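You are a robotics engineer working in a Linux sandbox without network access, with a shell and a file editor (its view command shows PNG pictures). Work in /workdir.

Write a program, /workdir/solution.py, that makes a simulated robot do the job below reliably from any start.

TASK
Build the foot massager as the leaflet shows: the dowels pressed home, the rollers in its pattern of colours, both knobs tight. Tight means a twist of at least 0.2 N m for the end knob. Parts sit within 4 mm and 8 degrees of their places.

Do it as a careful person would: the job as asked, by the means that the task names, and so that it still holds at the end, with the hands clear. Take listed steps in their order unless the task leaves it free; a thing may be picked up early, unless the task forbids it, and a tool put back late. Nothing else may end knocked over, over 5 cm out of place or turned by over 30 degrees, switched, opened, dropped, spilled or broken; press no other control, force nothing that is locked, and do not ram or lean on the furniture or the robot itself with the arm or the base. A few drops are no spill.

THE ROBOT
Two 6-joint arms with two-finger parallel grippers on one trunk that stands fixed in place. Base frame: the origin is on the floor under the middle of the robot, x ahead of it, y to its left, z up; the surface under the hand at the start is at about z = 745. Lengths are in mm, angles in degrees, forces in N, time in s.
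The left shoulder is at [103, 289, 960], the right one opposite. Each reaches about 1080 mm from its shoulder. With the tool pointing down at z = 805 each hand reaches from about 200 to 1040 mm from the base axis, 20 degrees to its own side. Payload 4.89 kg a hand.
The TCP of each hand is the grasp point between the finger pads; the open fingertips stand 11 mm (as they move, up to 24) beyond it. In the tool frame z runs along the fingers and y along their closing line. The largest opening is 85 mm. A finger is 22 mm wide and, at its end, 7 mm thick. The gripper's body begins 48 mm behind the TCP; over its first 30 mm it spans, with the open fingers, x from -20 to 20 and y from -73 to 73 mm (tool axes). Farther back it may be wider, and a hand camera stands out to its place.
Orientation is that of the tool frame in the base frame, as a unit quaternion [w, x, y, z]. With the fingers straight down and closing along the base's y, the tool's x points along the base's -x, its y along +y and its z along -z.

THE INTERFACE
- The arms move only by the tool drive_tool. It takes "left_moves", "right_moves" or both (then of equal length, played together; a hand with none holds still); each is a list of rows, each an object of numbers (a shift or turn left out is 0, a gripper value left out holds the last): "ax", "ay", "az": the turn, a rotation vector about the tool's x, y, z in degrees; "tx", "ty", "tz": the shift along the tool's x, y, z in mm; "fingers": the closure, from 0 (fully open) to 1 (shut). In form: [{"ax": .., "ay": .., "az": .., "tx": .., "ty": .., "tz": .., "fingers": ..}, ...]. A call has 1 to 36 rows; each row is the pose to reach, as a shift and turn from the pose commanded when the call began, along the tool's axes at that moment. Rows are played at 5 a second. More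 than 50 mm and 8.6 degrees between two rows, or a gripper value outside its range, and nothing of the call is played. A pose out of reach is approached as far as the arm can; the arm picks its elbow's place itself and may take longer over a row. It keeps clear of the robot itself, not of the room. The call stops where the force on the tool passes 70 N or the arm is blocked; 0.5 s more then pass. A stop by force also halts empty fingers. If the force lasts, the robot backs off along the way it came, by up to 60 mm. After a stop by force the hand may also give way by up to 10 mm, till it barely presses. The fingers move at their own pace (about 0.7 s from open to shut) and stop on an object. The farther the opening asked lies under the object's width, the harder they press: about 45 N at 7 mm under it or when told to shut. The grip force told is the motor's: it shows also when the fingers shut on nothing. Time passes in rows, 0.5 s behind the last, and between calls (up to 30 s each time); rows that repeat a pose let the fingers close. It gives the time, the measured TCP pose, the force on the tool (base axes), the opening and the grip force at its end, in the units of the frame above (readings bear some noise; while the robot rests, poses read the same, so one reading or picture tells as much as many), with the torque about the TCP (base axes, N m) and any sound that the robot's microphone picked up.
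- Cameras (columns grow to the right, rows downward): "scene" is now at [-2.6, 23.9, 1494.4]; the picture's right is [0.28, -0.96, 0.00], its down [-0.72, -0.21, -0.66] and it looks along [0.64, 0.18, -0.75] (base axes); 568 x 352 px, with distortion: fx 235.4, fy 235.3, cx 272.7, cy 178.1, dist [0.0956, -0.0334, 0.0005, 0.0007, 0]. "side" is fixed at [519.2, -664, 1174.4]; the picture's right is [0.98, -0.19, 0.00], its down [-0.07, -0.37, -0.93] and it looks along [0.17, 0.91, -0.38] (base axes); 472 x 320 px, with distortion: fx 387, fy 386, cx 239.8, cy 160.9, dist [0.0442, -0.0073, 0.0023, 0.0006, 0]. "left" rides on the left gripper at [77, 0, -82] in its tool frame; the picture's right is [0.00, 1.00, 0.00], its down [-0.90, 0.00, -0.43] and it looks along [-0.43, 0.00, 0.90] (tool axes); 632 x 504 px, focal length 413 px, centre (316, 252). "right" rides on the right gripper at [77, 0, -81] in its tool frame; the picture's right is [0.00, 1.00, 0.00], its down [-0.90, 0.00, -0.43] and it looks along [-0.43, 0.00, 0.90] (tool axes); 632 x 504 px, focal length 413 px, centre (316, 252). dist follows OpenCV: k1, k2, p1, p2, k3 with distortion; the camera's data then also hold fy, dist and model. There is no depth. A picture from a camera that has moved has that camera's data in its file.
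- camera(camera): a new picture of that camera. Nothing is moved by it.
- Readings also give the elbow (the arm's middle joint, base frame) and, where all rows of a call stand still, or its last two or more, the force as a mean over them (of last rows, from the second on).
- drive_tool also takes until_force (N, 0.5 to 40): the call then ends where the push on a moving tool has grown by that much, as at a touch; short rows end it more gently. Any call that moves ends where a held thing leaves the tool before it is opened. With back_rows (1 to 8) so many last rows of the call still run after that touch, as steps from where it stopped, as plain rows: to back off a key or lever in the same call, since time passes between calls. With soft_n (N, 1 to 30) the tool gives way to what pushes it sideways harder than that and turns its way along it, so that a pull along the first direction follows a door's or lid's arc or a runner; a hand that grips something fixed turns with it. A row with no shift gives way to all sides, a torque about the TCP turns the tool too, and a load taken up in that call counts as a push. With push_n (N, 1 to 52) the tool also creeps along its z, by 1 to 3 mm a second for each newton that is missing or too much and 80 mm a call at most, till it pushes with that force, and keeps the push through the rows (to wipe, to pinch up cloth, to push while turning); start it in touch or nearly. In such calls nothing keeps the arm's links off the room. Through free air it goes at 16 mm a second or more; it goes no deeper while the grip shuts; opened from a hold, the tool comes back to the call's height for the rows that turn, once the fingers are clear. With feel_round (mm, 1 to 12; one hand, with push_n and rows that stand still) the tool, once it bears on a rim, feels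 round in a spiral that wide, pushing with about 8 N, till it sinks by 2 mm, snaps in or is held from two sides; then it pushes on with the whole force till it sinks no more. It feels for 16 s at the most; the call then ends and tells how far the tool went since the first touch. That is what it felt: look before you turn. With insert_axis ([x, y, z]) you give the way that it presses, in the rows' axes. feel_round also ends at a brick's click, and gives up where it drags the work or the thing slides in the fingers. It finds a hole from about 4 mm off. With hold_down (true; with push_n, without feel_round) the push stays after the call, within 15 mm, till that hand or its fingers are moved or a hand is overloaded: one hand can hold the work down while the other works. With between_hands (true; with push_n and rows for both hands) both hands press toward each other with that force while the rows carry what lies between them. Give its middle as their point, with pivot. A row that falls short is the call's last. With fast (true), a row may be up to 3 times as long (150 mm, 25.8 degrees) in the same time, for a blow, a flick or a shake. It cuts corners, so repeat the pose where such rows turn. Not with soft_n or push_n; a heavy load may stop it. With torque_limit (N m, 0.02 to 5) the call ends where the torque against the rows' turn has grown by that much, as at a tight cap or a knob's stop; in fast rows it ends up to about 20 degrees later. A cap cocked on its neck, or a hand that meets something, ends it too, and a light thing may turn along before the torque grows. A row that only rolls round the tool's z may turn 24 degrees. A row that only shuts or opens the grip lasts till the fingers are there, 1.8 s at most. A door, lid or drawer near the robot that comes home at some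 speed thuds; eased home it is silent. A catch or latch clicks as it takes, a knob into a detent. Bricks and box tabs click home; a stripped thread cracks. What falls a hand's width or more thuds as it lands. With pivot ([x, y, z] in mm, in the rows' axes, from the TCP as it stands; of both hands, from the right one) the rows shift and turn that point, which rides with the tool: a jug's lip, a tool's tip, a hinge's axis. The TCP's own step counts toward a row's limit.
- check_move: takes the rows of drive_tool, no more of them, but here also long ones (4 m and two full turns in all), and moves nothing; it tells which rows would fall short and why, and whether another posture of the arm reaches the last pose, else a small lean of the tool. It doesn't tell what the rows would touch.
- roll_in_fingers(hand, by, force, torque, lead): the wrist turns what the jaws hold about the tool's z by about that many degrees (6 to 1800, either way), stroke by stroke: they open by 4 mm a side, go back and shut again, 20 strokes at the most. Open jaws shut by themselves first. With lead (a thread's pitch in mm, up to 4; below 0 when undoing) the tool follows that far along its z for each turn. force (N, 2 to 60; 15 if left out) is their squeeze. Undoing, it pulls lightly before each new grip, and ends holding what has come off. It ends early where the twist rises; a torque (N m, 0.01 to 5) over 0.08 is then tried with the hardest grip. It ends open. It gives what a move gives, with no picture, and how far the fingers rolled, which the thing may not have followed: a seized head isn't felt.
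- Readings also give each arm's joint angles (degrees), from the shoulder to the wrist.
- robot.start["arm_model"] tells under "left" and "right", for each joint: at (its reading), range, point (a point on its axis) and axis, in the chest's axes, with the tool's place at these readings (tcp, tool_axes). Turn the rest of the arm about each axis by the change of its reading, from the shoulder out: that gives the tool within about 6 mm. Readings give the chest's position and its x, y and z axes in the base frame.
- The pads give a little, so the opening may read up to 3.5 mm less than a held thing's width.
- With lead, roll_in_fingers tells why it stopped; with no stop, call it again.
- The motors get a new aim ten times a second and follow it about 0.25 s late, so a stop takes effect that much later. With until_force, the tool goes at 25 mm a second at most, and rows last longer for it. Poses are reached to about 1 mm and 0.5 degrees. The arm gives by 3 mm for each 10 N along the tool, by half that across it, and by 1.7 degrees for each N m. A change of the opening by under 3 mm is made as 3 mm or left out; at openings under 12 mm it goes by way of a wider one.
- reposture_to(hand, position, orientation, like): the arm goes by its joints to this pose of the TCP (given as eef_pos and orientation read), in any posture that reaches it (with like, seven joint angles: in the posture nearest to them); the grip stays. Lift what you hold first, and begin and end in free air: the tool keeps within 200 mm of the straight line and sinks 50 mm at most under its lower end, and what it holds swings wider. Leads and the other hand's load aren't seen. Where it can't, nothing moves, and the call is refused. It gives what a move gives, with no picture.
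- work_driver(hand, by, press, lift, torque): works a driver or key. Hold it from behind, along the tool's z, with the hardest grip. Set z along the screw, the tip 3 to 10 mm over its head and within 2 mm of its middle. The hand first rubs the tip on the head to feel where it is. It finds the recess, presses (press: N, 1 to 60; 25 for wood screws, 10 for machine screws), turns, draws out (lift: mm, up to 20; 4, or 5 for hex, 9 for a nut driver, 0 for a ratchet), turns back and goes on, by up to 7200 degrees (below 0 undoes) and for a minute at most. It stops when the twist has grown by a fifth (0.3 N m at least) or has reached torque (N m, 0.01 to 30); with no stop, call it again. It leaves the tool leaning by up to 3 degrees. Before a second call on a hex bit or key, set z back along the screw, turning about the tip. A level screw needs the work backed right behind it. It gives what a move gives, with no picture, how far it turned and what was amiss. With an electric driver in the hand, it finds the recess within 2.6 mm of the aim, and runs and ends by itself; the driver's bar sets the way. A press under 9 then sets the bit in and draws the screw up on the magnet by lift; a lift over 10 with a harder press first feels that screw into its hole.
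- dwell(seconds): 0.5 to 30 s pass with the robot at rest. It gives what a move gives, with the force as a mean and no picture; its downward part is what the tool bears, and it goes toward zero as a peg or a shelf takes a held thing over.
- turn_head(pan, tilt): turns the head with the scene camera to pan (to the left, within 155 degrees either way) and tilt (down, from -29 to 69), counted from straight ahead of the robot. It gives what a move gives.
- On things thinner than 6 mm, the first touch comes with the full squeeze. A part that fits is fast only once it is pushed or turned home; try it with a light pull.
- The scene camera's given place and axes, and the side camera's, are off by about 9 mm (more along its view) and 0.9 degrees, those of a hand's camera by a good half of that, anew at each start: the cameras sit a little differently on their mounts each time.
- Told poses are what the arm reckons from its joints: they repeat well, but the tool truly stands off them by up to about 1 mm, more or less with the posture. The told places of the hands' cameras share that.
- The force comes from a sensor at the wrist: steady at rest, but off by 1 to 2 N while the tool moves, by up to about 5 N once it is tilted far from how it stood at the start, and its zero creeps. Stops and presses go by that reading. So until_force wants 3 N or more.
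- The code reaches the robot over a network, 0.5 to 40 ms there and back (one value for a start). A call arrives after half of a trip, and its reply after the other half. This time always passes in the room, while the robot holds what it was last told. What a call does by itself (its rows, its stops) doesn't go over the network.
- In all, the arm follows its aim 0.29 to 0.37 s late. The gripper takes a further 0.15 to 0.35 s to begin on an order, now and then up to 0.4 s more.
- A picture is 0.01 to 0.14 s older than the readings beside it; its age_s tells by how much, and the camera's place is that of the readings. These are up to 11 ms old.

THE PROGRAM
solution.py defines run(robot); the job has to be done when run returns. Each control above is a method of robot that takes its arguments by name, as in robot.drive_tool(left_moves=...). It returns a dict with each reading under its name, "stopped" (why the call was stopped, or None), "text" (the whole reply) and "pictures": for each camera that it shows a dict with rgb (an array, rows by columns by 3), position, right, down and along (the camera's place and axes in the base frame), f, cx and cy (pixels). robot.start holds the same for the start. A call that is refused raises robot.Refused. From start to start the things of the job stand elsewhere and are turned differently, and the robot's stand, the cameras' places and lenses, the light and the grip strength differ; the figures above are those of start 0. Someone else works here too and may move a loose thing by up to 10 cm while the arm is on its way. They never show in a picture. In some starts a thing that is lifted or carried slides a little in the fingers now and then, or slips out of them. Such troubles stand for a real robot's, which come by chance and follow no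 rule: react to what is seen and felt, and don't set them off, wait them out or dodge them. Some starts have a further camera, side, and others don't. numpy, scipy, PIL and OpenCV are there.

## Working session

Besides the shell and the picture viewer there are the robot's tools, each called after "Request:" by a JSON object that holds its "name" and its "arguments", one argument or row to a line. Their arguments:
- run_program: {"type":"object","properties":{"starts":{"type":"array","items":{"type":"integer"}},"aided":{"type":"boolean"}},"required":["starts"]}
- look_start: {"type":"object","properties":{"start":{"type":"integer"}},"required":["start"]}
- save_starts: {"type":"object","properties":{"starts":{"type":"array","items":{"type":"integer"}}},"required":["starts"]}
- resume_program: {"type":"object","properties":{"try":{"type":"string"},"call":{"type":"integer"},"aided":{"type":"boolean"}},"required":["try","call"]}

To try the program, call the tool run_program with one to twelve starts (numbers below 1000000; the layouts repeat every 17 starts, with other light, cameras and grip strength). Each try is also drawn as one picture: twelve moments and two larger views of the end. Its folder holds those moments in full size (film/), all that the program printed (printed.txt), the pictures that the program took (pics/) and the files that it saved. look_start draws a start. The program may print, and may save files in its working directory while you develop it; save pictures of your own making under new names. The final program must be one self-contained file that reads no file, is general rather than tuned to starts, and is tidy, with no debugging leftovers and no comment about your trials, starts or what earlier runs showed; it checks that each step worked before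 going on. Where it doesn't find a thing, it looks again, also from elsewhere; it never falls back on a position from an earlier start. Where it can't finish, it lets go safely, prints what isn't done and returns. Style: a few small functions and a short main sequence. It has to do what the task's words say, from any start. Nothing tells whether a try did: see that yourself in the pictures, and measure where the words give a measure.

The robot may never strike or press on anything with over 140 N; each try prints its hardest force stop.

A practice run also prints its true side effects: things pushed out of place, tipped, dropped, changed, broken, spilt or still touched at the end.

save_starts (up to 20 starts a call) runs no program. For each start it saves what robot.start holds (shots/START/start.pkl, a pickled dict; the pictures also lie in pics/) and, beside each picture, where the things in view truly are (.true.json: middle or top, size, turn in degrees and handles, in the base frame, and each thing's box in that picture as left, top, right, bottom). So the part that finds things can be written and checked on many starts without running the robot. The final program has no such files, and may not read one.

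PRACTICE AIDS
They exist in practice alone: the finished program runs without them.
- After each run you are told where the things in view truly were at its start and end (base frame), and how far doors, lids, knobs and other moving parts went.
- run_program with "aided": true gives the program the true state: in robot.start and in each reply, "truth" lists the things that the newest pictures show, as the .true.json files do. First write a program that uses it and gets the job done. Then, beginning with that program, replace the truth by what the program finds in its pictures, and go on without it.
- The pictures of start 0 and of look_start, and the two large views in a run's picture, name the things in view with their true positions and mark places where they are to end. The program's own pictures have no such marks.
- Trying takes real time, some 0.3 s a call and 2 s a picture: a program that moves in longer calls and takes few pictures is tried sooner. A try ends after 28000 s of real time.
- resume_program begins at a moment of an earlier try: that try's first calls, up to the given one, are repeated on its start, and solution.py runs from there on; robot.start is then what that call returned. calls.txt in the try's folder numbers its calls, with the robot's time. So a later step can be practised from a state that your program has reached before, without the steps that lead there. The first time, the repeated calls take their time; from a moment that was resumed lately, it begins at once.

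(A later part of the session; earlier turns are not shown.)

View /workdir/v/a.png

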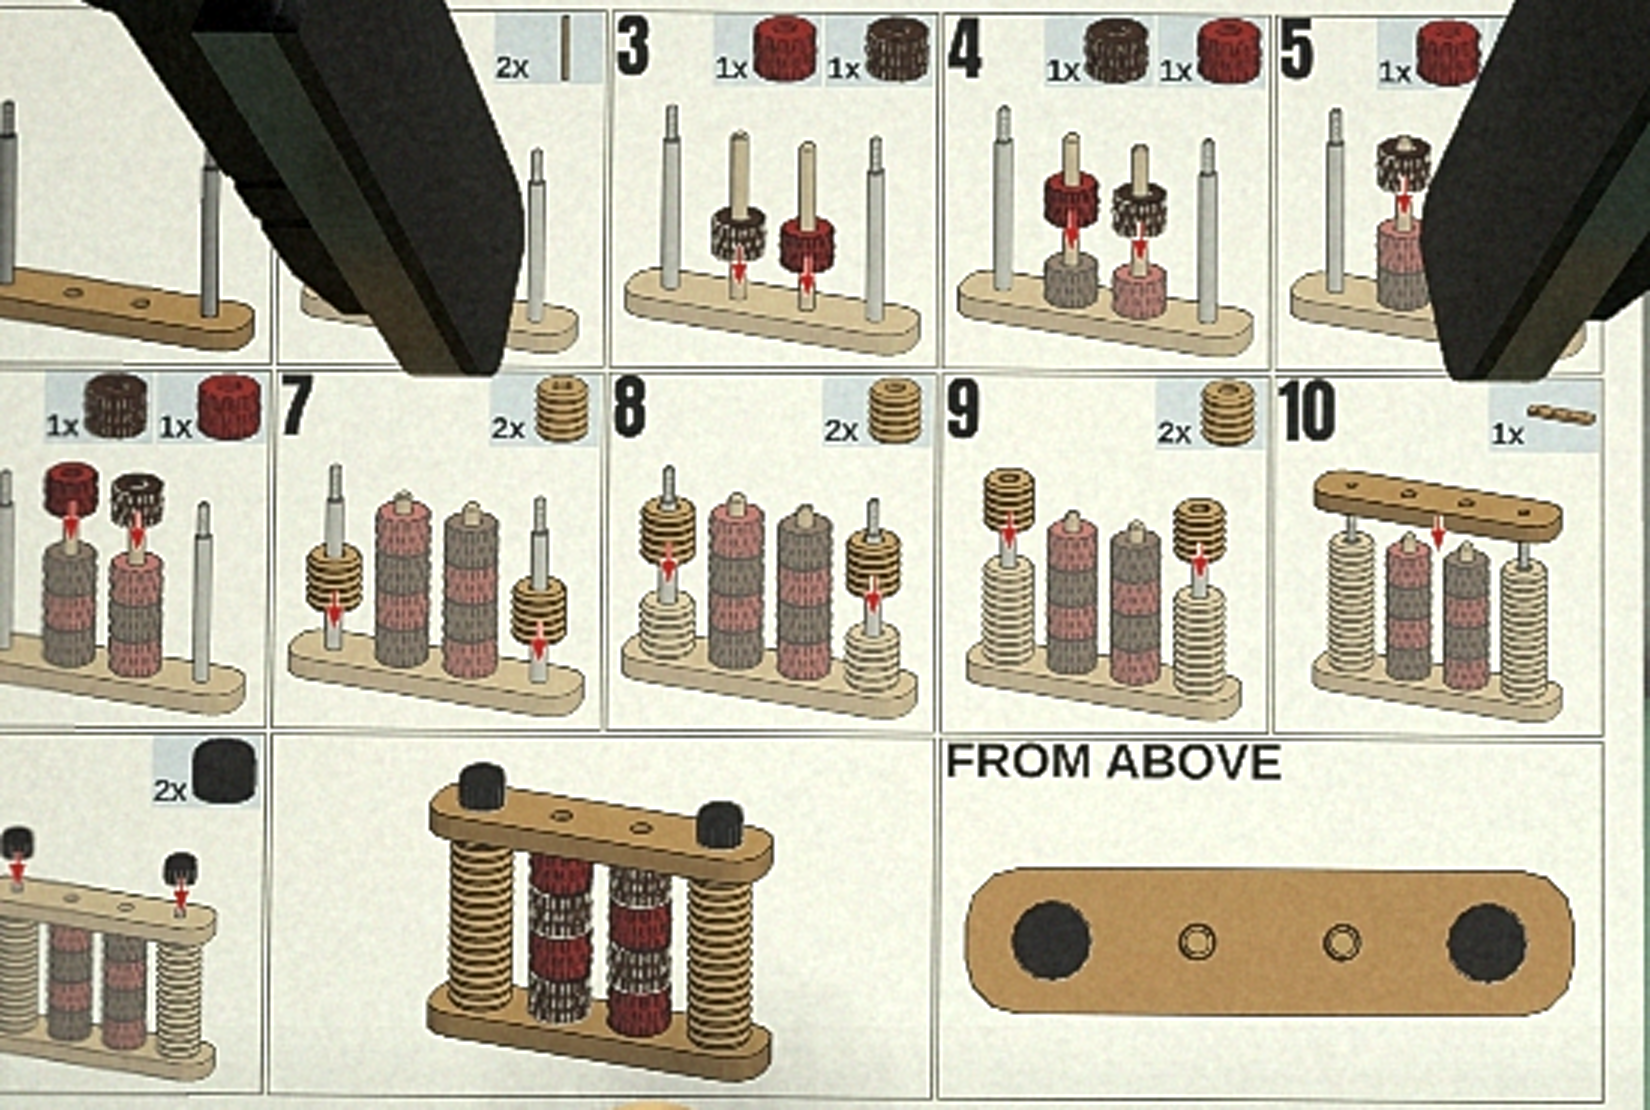

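View /workdir/v/b.png

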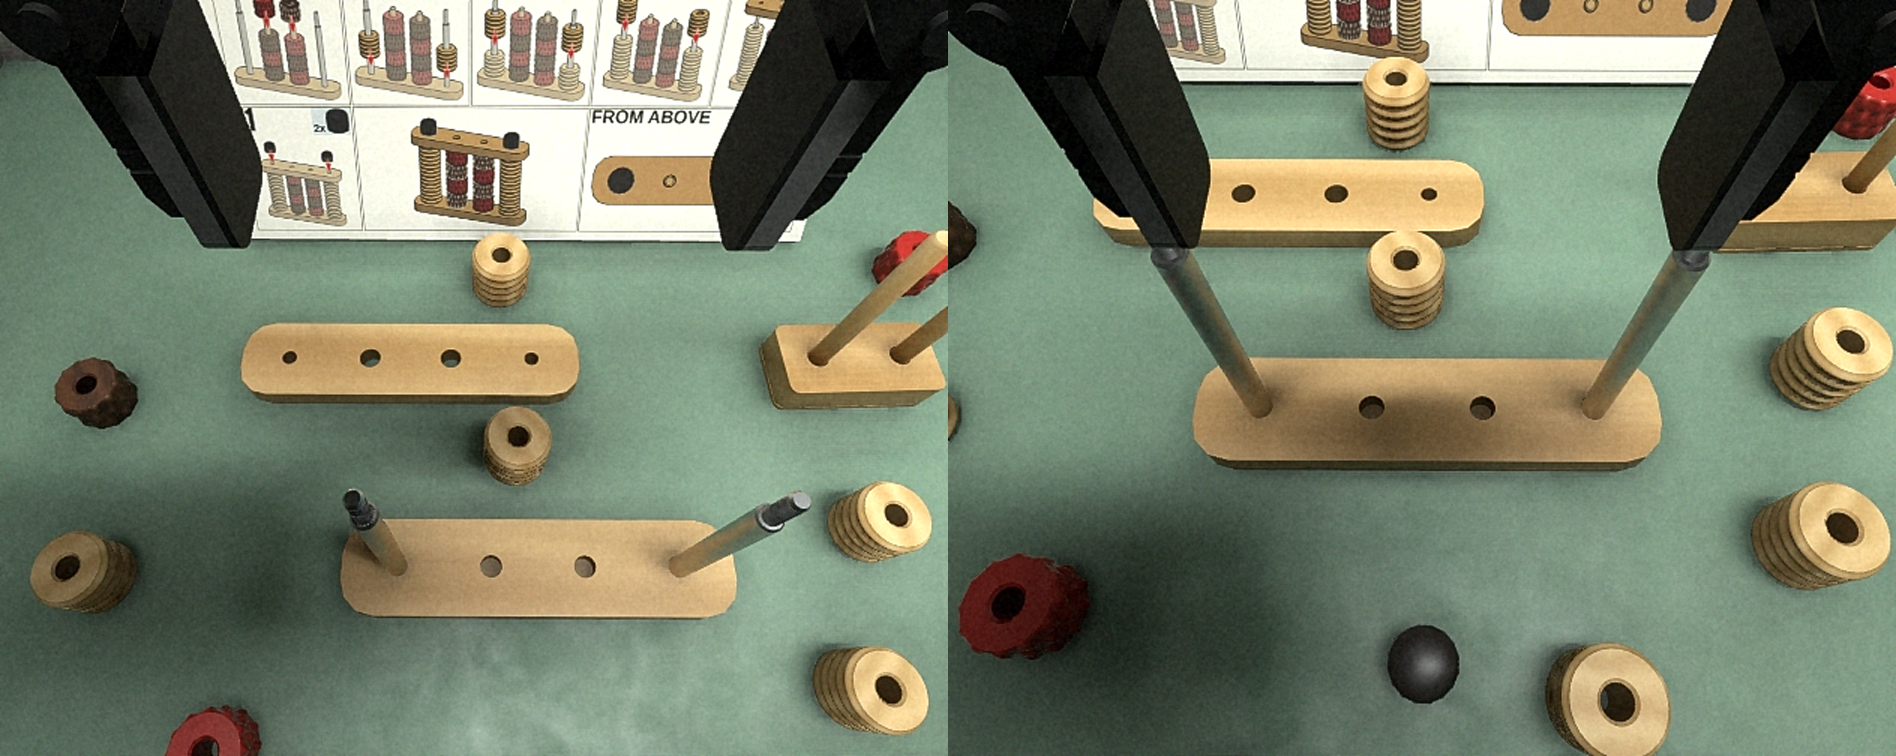

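View /workdir/runs/002_start0/film.png

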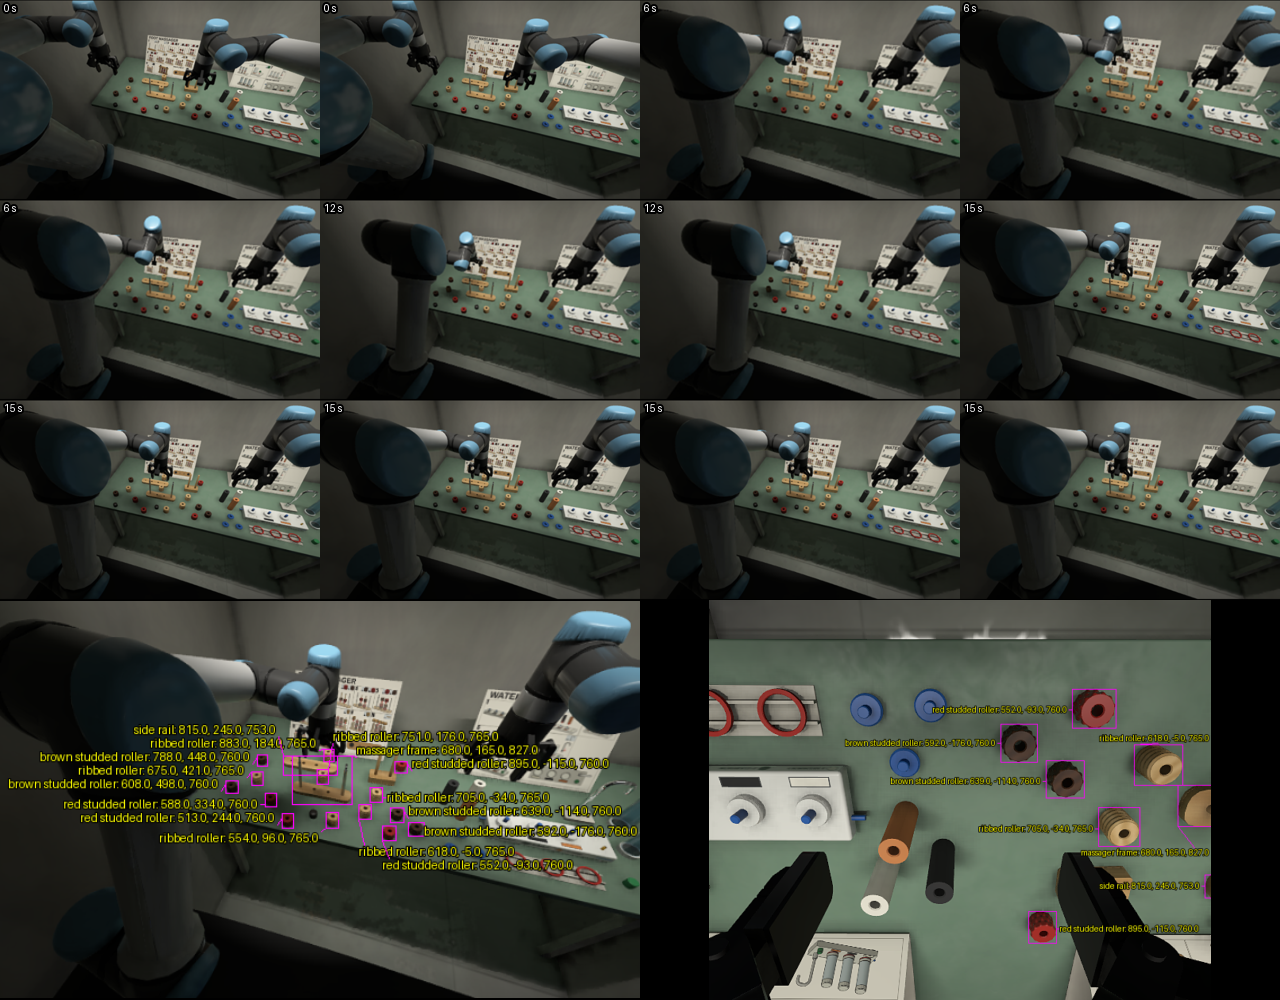

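```bash
cd /workdir; cat > common.py <<'EOF'
import pickle,cv2,numpy as np,json,glob
def start(i): return pickle.load(open(f'/workdir/shots/{i}/start.pkl','rb'))
def truth(i):
    th={}
    for f in glob.glob(f'/workdir/shots/{i}/pics/*.true.json'):
        for t in json.load(open(f))['things']: th[(t['name'],tuple(t['centre']))]=t
    return list(th.values())
def sheet(ims,cols):
    h=max(m.shape[0] for m in ims); w=max(m.shape[1] for m in ims)
    rows=-(-len(ims)//cols)
    o=np.zeros((rows*h,cols*w,3),np.uint8)
    for i,m in enumerate(ims):
        if m.ndim==2: m=np.dstack([m]*3)
        o[i//cols*h:i//cols*h+m.shape[0],i%cols*w:i%cols*w+m.shape[1]]=m
    return o
def save(n,m): cv2.imwrite('/workdir/v/'+n+'.png',np.ascontiguousarray(m[...,::-1]) if m.ndim==3 else m)
def zoom(m,k,g=1.0): return cv2.resize(np.clip(m*float(g),0,255).astype(np.uint8),None,fx=k,fy=k,interpolation=cv2.INTER_CUBIC)
EOF
python3 -c "
from common import *
for i in range(17):
    T=truth(i)
    fr=[t for t in T if 'frame' in t['name']][0]; c=np.array(fr['centre'][:2]); a=np.radians(fr['yaw']); u=np.array([np.cos(a),np.sin(a)])
    B=[np.array([60,420]),np.array([60,-420])]
    rods=[[int(np.linalg.norm(c+s*u-b)) for s in (-81,81)] for b in B]
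    P=np.array([t['centre'][:2] for t in T if 'frame' not in t['name']])
    dl=np.linalg.norm(P-B[0],axis=1); dr=np.linalg.norm(P-B[1],axis=1)
    R=np.array([t['centre'][:2] for t in T if 'roller' in t['name']])
    D=np.linalg.norm(R[:,None]-R[None],axis=2)+np.eye(len(R))*999
    rail=[t for t in T if 'rail' in t['name']][0]['centre'][:2]
    print(i,'rods L,R',rods,'rail',[int(np.linalg.norm(rail-b)) for b in B],'L>900:',sorted(dl[dl>900].astype(int).tolist()),'nR>900',(dr>900).sum(),'best max',int(np.minimum(dl,dr).max()),'mind',int(D.min()),'box',P.min(0),P.max(0))
"
python3 -c "
from common import *
def ortho(p,z,x0,x1,y0,y1,res):
    X,Y=np.meshgrid(np.arange(x1,x0,-res),np.arange(y1,y0,-res),indexing='ij')
    d=np.stack([X,Y,np.full_like(X,z)],-1)-p['position']
    w=d@p['along']; u=d@p['right']/w; v=d@p['down']/w
    if 'dist' in p:
        k=p['dist']; r2=u*u+v*v; s=1+k[0]*r2+k[1]*r2*r2; u,v=u*s,v*s
    return cv2.remap(p['rgb'],(u*p['f']+p['cx']-.5).astype('f4'),(v*p['f']+p['cy']-.5).astype('f4'),cv2.INTER_CUBIC)
S=pickle.load(open('runs/002_start0/shots.pkl','rb'))
P=[list(s['pictures'].values())[0] for s in S]
a=ortho(P[7],761.,630,730,30,300,0.2); b=ortho(P[1],761.,770,870,110,380,0.2); c=ortho(P[7],785.,520,620,30,300,0.2)
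o=np.vstack([a,b,c]); o=zoom(o,1,1.4)
for k in range(0,1350,50): o[:,k][::4]=255
for k in range(0,1500,50): o[k,:][::4]=255
save('a',o)
"

```

```text
0 rods L,R [[643, 705], [909, 799]] rail [775, 1006] L>900: [991] nR>900 7 best max 888 mind 77 box [ 513. -176.] [895. 498.]
1 rods L,R [[966, 982], [685, 556]] rail [1144, 854] L>900: [912, 914, 930, 985, 995, 1034, 1043, 1046, 1052, 1054, 1104, 1122, 1144] nR>900 2 best max 962 mind 81 box [ 351. -617.] [ 991. -102.]
2 rods L,R [[732, 781], [1007, 903]] rail [859, 1100] L>900: [912, 916] nR>900 9 best max 916 mind 63 box [ 632. -142.] [928. 603.]
3 rods L,R [[725, 776], [952, 844]] rail [884, 1053] L>900: [928, 963, 979] nR>900 8 best max 966 mind 70 box [ 628. -155.] [985. 522.]
4 rods L,R [[754, 816], [947, 851]] rail [888, 1057] L>900: [937, 1049] nR>900 10 best max 941 mind 67 box [ 633. -142.] [955. 472.]
5 rods L,R [[670, 718], [964, 851]] rail [866, 990] L>900: [963, 973, 1077] nR>900 7 best max 984 mind 74 box [ 576. -171.] [996. 541.]
6 rods L,R [[741, 821], [984, 909]] rail [934, 1084] L>900: [924, 934, 1039] nR>900 8 best max 934 mind 72 box [ 609. -189.] [963. 497.]
7 rods L,R [[759, 807], [928, 816]] rail [886, 974] L>900: [928, 980, 1116] nR>900 9 best max 954 mind 71 box [ 662. -268.] [989. 484.]
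8 rods L,R [[706, 773], [910, 809]] rail [805, 1055] L>900: [1010] nR>900 5 best max 895 mind 71 box [ 569. -258.] [880. 363.]
9 rods L,R [[584, 642], [882, 760]] rail [746, 950] L>900: [929] nR>900 6 best max 746 mind 80 box [ 463. -224.] [775. 495.]
10 rods L,R [[706, 773], [910, 809]] rail [903, 983] L>900: [903, 933, 1125] nR>900 7 best max 980 mind 74 box [ 595. -245.] [1011.  430.]
11 rods L,R [[644, 686], [963, 844]] rail [790, 1062] L>900: [1011] nR>900 8 best max 939 mind 63 box [515. -85.] [937. 567.]
12 rods L,R [[765, 676], [819, 900]] rail [884, 1053] L>900: [917, 973, 981, 1008, 1131] nR>900 9 best max 991 mind 81 box [ 617. -260.] [1021.  486.]
13 rods L,R [[672, 732], [937, 830]] rail [817, 1147] L>900: [] nR>900 7 best max 889 mind 63 box [ 565. -127.] [921. 546.]
14 rods L,R [[671, 733], [872, 759]] rail [801, 909] L>900: [910] nR>900 5 best max 839 mind 62 box [ 501. -199.] [884. 444.]
15 rods L,R [[789, 689], [864, 927]] rail [899, 1041] L>900: [965, 1054] nR>900 6 best max 899 mind 77 box [ 558. -227.] [922. 478.]
16 rods L,R [[510, 593], [760, 630]] rail [645, 862] L>900: [] nR>900 2 best max 698 mind 73 box [ 388. -192.] [728. 397.]
```

View /workdir/v/a.png

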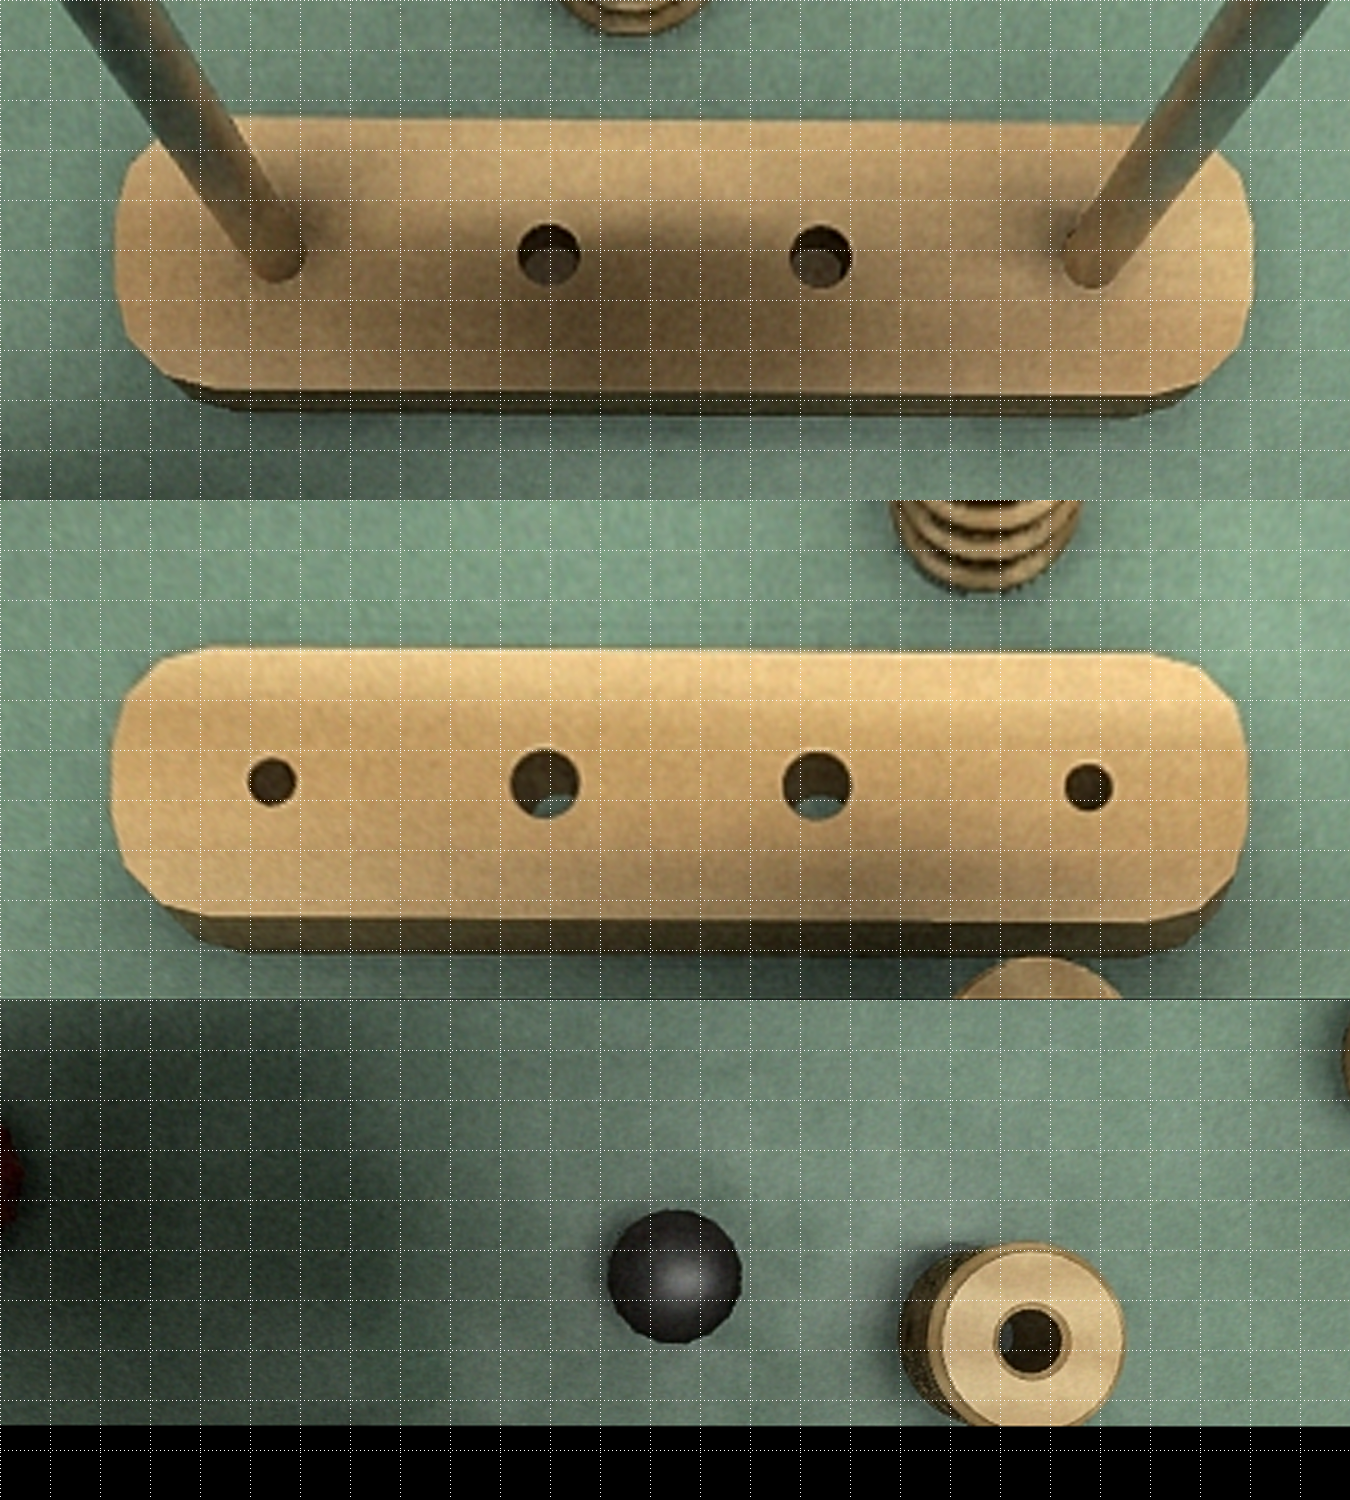

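```bash
cd /workdir; python3 -c "
from common import *
ims=[];ims2=[]
for i in range(17):
    s=start(i)
    for c,L in (('scene',ims),('right',ims2)):
        m=cv2.GaussianBlur(s['pictures'][c]['rgb'].astype('f4'),(0,0),1.0)+4
        g=np.log(m[...,1]/m[...,0])
        v=cv2.applyColorMap(np.clip(128+g*350,0,255).astype('u1'),cv2.COLORMAP_TURBO)[...,::-1]
        L.append(cv2.resize(v,None,fx=.6,fy=.6,interpolation=cv2.INTER_AREA))
save('a',sheet(ims,5)); 
save('b',sheet([cv2.resize(start(i)['pictures']['right']['rgb'],None,fx=.6,fy=.6,interpolation=cv2.INTER_AREA) for i in range(15)],5))
"

```

```text
(no output)
```

View /workdir/v/a.png

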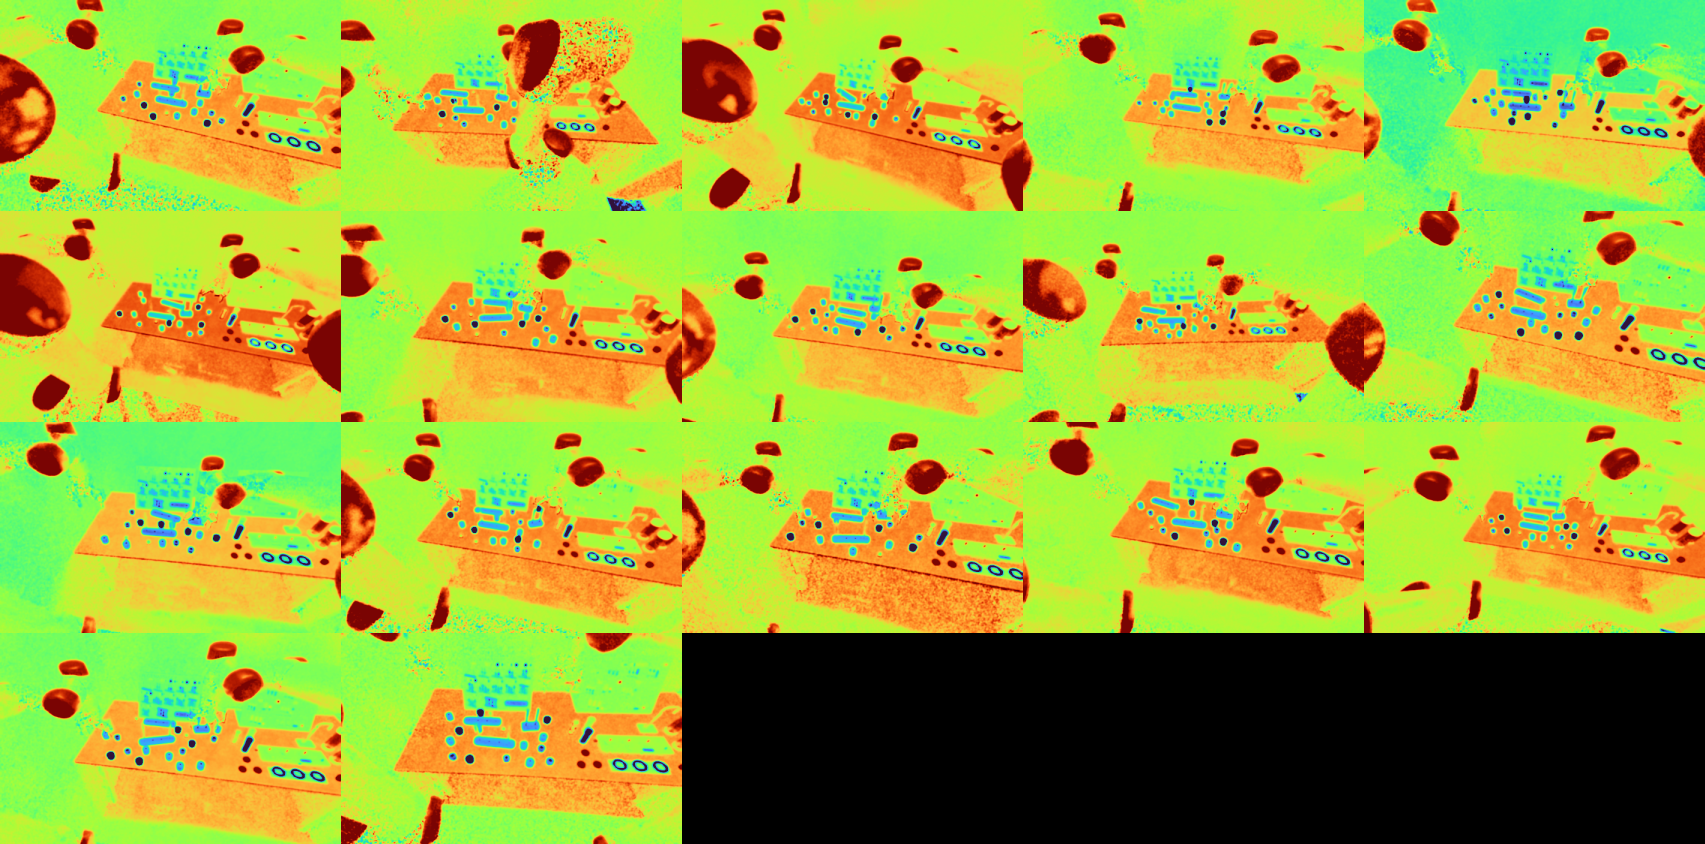

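View /workdir/v/b.png

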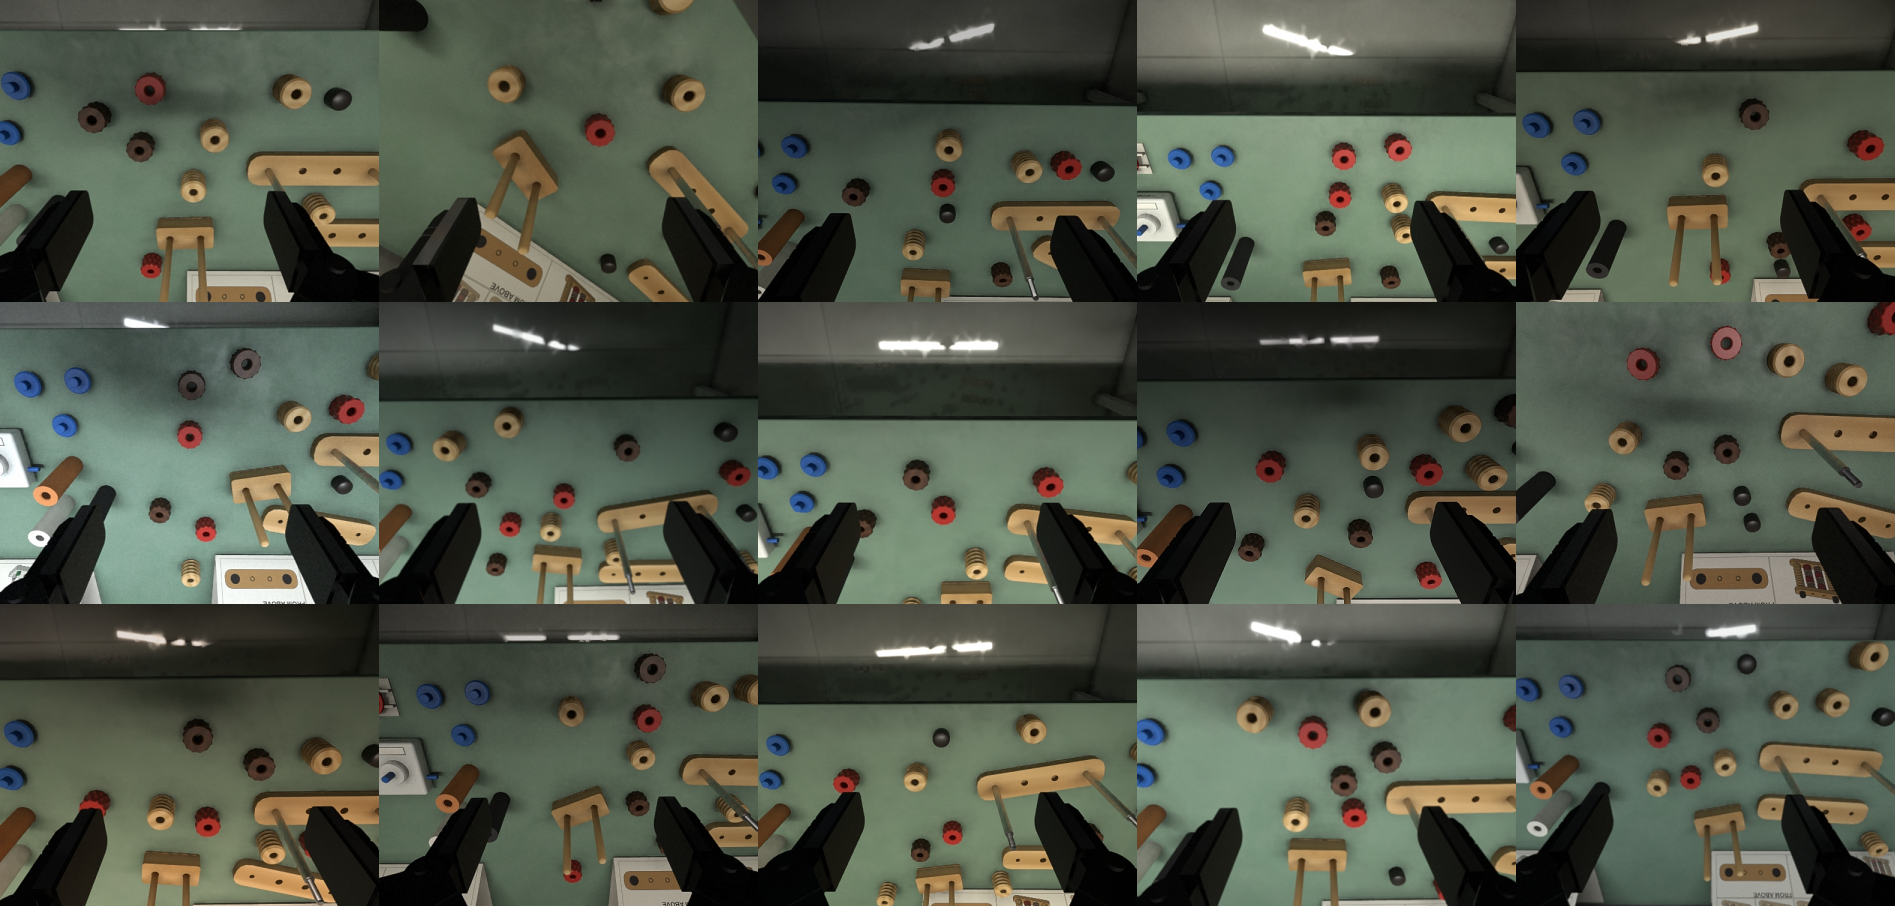

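```bash
cd /workdir; cat > lib0.py <<'EOF'
import numpy as np, cv2, pickle, math, time
from scipy.spatial.transform import Rotation as Rot
UP=np.array([0,0,1.])
def wrap(a): return (a+180)%360-180
def heading(a): return np.array([math.cos(math.radians(a)),math.sin(math.radians(a)),0.])
def azimuth(v): return math.degrees(math.atan2(v[1],v[0]))
def quat_R(q): return Rot.from_quat([q[1],q[2],q[3],q[0]]).as_matrix()
def tool_R(yaw,tilt=0):
    return Rot.from_euler('ZY',[yaw,180+tilt],degrees=True).as_matrix()
class Arm:
    def __init__(s,robot,side):
        s.r=robot; s.side=side; s.read(robot.start)
        m=robot.start['arm_model'][side]
        s.base=np.array(m['point'][0])+robot.start['chest position']
        s.sign=1 if side=='left' else -1
        s.yaw=azimuth(-s.R[:,0]); s.tilt=0
    def read(s,o):
        s.o=o; s.p=np.array(o[s.side+'_eef_pos'],float); s.R=quat_R(o[s.side+'_orientation'])
        s.gap=o[s.side+'_finger_gap']; s.F=np.array(o[s.side+'_force'])
    def ik(s,p,R):
        w=p-242*R[:,2]-s.base
        az=azimuth(w)+s.sign*math.degrees(math.asin(min(1,134/np.hypot(*w[:2]))))
        n=heading(az+90); a=np.cross(R[:,2],n); a/=np.linalg.norm(a)
        v=w-100*a+s.sign*134*n
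        return np.linalg.norm(v), math.degrees(math.atan2(np.cross(a,-R[:,0])@-R[:,2],a@-R[:,0])), az
    def ok(s,p,yaw,tilt=0):
        d,roll,_=s.ik(np.array(p,float),tool_R(yaw,tilt)); return 250<d<800 and abs(roll)<170
    def rows(s,poses,f=None):
        out=[]
        for p,R in poses:
            d=s.R.T@(p-s.p); rv=Rot.from_matrix(s.R.T@R).as_rotvec(degrees=True)
            row=dict(zip(('tx','ty','tz','ax','ay','az'),map(float,[*d,*rv])))
            if f is not None: row['fingers']=f
            out.append(row)
        return out
    def go(s,p,yaw=None,tilt=None,f=None,step=45,hold=1,**kw):
        p=np.array(p,float); yaw=s.yaw if yaw is None else yaw; tilt=s.tilt if tilt is None else tilt
        az0=s.ik(s.p,s.R)[2]; az1=s.ik(p,tool_R(yaw,tilt))[2]
        y0=az0+wrap(s.yaw-az0); y1=az1+wrap(yaw-az1)
        n=max(1,math.ceil(max(np.linalg.norm(p-s.p)/step,math.hypot(y1-y0,tilt-s.tilt)/7.8)))
        poses=[(s.p+(p-s.p)*t,tool_R(y0+(y1-y0)*t,s.tilt+(tilt-s.tilt)*t)) for t in np.arange(1,n+1)/n]
        poses+=[poses[-1]]*hold
        for k in range(0,len(poses),36):
            o=s.r.drive_tool(**{s.side+'_moves':s.rows(poses[k:k+36],f)},**kw); s.read(o)
            if o['stopped']: break
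        s.yaw,s.tilt=yaw,tilt
        return o
    def aim(s,target,yaw,tilt,dist,off=25.5):
        R=tool_R(yaw,tilt); a=math.radians(off)
        return np.array(target)-dist*(R@[-math.sin(a),0,math.cos(a)])-R@[77,0,-82]
    def snap(s):
        o=s.r.camera(camera=s.side); p=o['pictures'][s.side]
        p=dict(p,side=s.side,tcp=s.p.copy(),R=s.R.copy(),gap=s.gap,yaw=s.yaw,tilt=s.tilt,truth=o.get('truth'),joints=s.o[s.side+'_joint angles'])
        return p
EOF
cat > exp1.py <<'EOF'
def run(robot):
    A=[Arm(robot,'left'),Arm(robot,'right')]
    fr=[t for t in robot.start['truth'] if 'frame' in t['name']][0]
    c=np.array([*fr['centre'][:2],745.]); ah=-45 if c[1]<-200 else 0
    u,v=heading(ah),heading(ah+90)
    shots=[]; log=open('log.txt','w')
    def go(a,p,*k):
        o=a.go(p,*k); d,roll,az=a.ik(a.p,a.R)
        print(a.side,np.round(p),k,np.round(a.p-p,1),o['stopped'],o[a.side+'_joint angles'],round(d),round(roll,1),round(az,1),file=log)
    def park(a):
        go(a,[*a.p[:2],max(a.p[2],1090)]); go(a,a.base+heading(ah-a.sign*25)*380+UP*150,ah,0)
    for a in A: park(a)
    p=robot.camera(camera='scene')['pictures']['scene']; p['tag']='scene'; shots.append(p)
    for a in A:
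        for dv in ((330,110,-110) if a.sign>0 else (-330,-110,110)):
            for du in (-140,40):
                p=c+u*du+v*dv+UP*335
                if a.ok(p,ah):
                    go(a,p,ah,0); shots.append(dict(a.snap(),tag='survey'))
        for yaw,tilt,dist in ((0,-10,420),(-60,0,380),(-130,15,370),(130,15,370),(60,0,380),(0,25,370)):
            p=a.aim(c,ah+yaw,tilt,dist)
            if a.ok(p,ah+yaw,tilt):
                go(a,p,ah+yaw,tilt); shots.append(dict(a.snap(),tag='calib'))
        p=c+u*20+UP*280
        if a.ok(p,ah,-25) and not any(s['tag']=='leaflet' for s in shots):
            go(a,p,ah,-25); shots.append(dict(a.snap(),tag='leaflet'))
        park(a)
    pickle.dump(shots,open('shots.pkl','wb')); log.close()
EOF
cat lib0.py exp1.py > solution.py; python3 -c "
from lib0 import *
print(tool_R(0),tool_R(0,20)[:,2])"
```

```text
[[-1.0000000e+00  0.0000000e+00  1.2246468e-16]
 [ 0.0000000e+00  1.0000000e+00  0.0000000e+00]
 [-1.2246468e-16  0.0000000e+00 -1.0000000e+00]] [-0.34202014  0.         -0.93969262]
```

Request:
{"name": "run_program", "arguments": {
  "starts": [0,1],
  "aided": true
}}

```text
start 0: the program crashed; ended at 63 s after 48 calls; force stops 0; side effects: none; picture: runs/003_start0/film.png
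truly, at the start (base frame, mm): massager frame middle [680.0, 165.0, 827.0], turned -90.0 degrees; ribbed roller middle [554.0, 96.0, 765.0], turned -57.0 degrees; ribbed roller middle [883.0, 184.0, 765.0], turned -158.0 degrees; ribbed roller middle [618.0, -5.0, 765.0], turned -3.0 degrees; brown studded roller middle [608.0, 498.0, 760.0], turned -134.0 degrees; red studded roller middle [513.0, 244.0, 760.0], turned 142.0 degrees; brown studded roller middle [592.0, -176.0, 760.0], turned 179.0 degrees; red studded roller middle [895.0, -115.0, 760.0], turned 80.0 degrees; red studded roller middle [588.0, 334.0, 760.0], turned 95.0 degrees; brown studded roller middle [639.0, -114.0, 760.0], turned 4.0 degrees; red studded roller middle [552.0, -93.0, 760.0], turned -72.0 degrees; brown studded roller middle [788.0, 448.0, 760.0], turned -118.0 degrees; ribbed roller middle [675.0, 421.0, 765.0], turned -11.0 degrees; ribbed roller middle [705.0, -34.0, 765.0], turned -117.0 degrees; ribbed roller middle [751.0, 176.0, 765.0], turned -105.0 degrees; side rail middle [815.0, 245.0, 753.0], turned -90.0 degrees
truly, at the end (base frame, mm): massager frame middle [680.0, 165.0, 827.0], turned -90.0 degrees; ribbed roller middle [554.0, 96.0, 765.0], turned -57.0 degrees; ribbed roller middle [883.0, 184.0, 765.0], turned -158.0 degrees; ribbed roller middle [618.0, -5.0, 765.0], turned -3.0 degrees; brown studded roller middle [608.0, 498.0, 760.0], turned -134.0 degrees; red studded roller middle [513.0, 244.0, 760.0], turned 142.0 degrees; brown studded roller middle [592.0, -176.0, 760.0], turned 179.0 degrees; red studded roller middle [895.0, -115.0, 760.0], turned 80.0 degrees; red studded roller middle [588.0, 334.0, 760.0], turned 95.0 degrees; brown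 studded roller middle [639.0, -114.0, 760.0], turned 4.0 degrees; red studded roller middle [552.0, -93.0, 760.0], turned -72.0 degrees; brown studded roller middle [788.0, 448.0, 760.0], turned -118.0 degrees; ribbed roller middle [675.0, 421.0, 765.0], turned -11.0 degrees; ribbed roller middle [705.0, -34.0, 765.0], turned -117.0 degrees; ribbed roller middle [751.0, 176.0, 765.0], turned -105.0 degrees; side rail middle [815.0, 245.0, 753.0], turned -90.0 degrees
Traceback (most recent call last):
  File "solution.py", line 77, in run
    go(a,p,ah+yaw,tilt); shots.append(dict(a.snap(),tag='calib'))
    ~~^^^^^^^^^^^^^^^^^
  File "solution.py", line 62, in go
    o=a.go(p,*k); d,roll,az=a.ik(a.p,a.R)
  File "solution.py", line 44, in go
    o=s.r.drive_tool(**{s.side+'_moves':s.rows(poses[k:k+36],f)},**kw); s.read(o)
Refused: row 1 steps farther than a row can; nothing moved

start 1: the program ran to its end; ended at 47 s after 35 calls; force stops 0; side effects: none; picture: runs/003_start1/film.png
truly, at the start (base frame, mm): massager frame middle [673.0, -333.0, 827.0], turned -135.0 degrees; ribbed roller middle [501.0, -399.0, 765.0], turned 156.0 degrees; ribbed roller middle [991.0, -174.0, 765.0], turned -24.0 degrees; ribbed roller middle [748.0, -352.0, 765.0], turned 35.0 degrees; brown studded roller middle [908.0, -102.0, 760.0], turned 21.0 degrees; red studded roller middle [753.0, -174.0, 760.0], turned -93.0 degrees; brown studded roller middle [573.0, -239.0, 760.0], turned -79.0 degrees; red studded roller middle [552.0, -500.0, 760.0], turned 59.0 degrees; red studded roller middle [822.0, -297.0, 760.0], turned -31.0 degrees; brown studded roller middle [382.0, -511.0, 760.0], turned -164.0 degrees; red studded roller middle [351.0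, -594.0, 760.0], turned -101.0 degrees; brown studded roller middle [658.0, -224.0, 760.0], turned 32.0 degrees; ribbed roller middle [904.0, -208.0, 765.0], turned 129.0 degrees; ribbed roller middle [395.0, -431.0, 765.0], turned -30.0 degrees; ribbed roller middle [489.0, -617.0, 765.0], turned -35.0 degrees; side rail middle [911.0, -345.0, 753.0], turned -140.0 degrees
truly, at the end (base frame, mm): massager frame middle [673.0, -333.0, 827.0], turned -135.0 degrees; ribbed roller middle [501.0, -399.0, 765.0], turned 156.0 degrees; ribbed roller middle [991.0, -174.0, 765.0], turned -24.0 degrees; ribbed roller middle [748.0, -352.0, 765.0], turned 35.0 degrees; brown studded roller middle [908.0, -102.0, 760.0], turned 21.0 degrees; red studded roller middle [753.0, -174.0, 760.0], turned -93.0 degrees; brown studded roller middle [573.0, -239.0, 760.0], turned -79.0 degrees; red studded roller middle [552.0, -500.0, 760.0], turned 59.0 degrees; red studded roller middle [822.0, -297.0, 760.0], turned -31.0 degrees; brown studded roller middle [382.0, -511.0, 760.0], turned -164.0 degrees; red studded roller middle [351.0, -594.0, 760.0], turned -101.0 degrees; brown studded roller middle [658.0, -224.0, 760.0], turned 32.0 degrees; ribbed roller middle [904.0, -208.0, 765.0], turned 129.0 degrees; ribbed roller middle [395.0, -431.0, 765.0], turned -30.0 degrees; ribbed roller middle [489.0, -617.0, 765.0], turned -35.0 degrees; side rail middle [911.0, -345.0, 753.0], turned -140.0 degrees
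```

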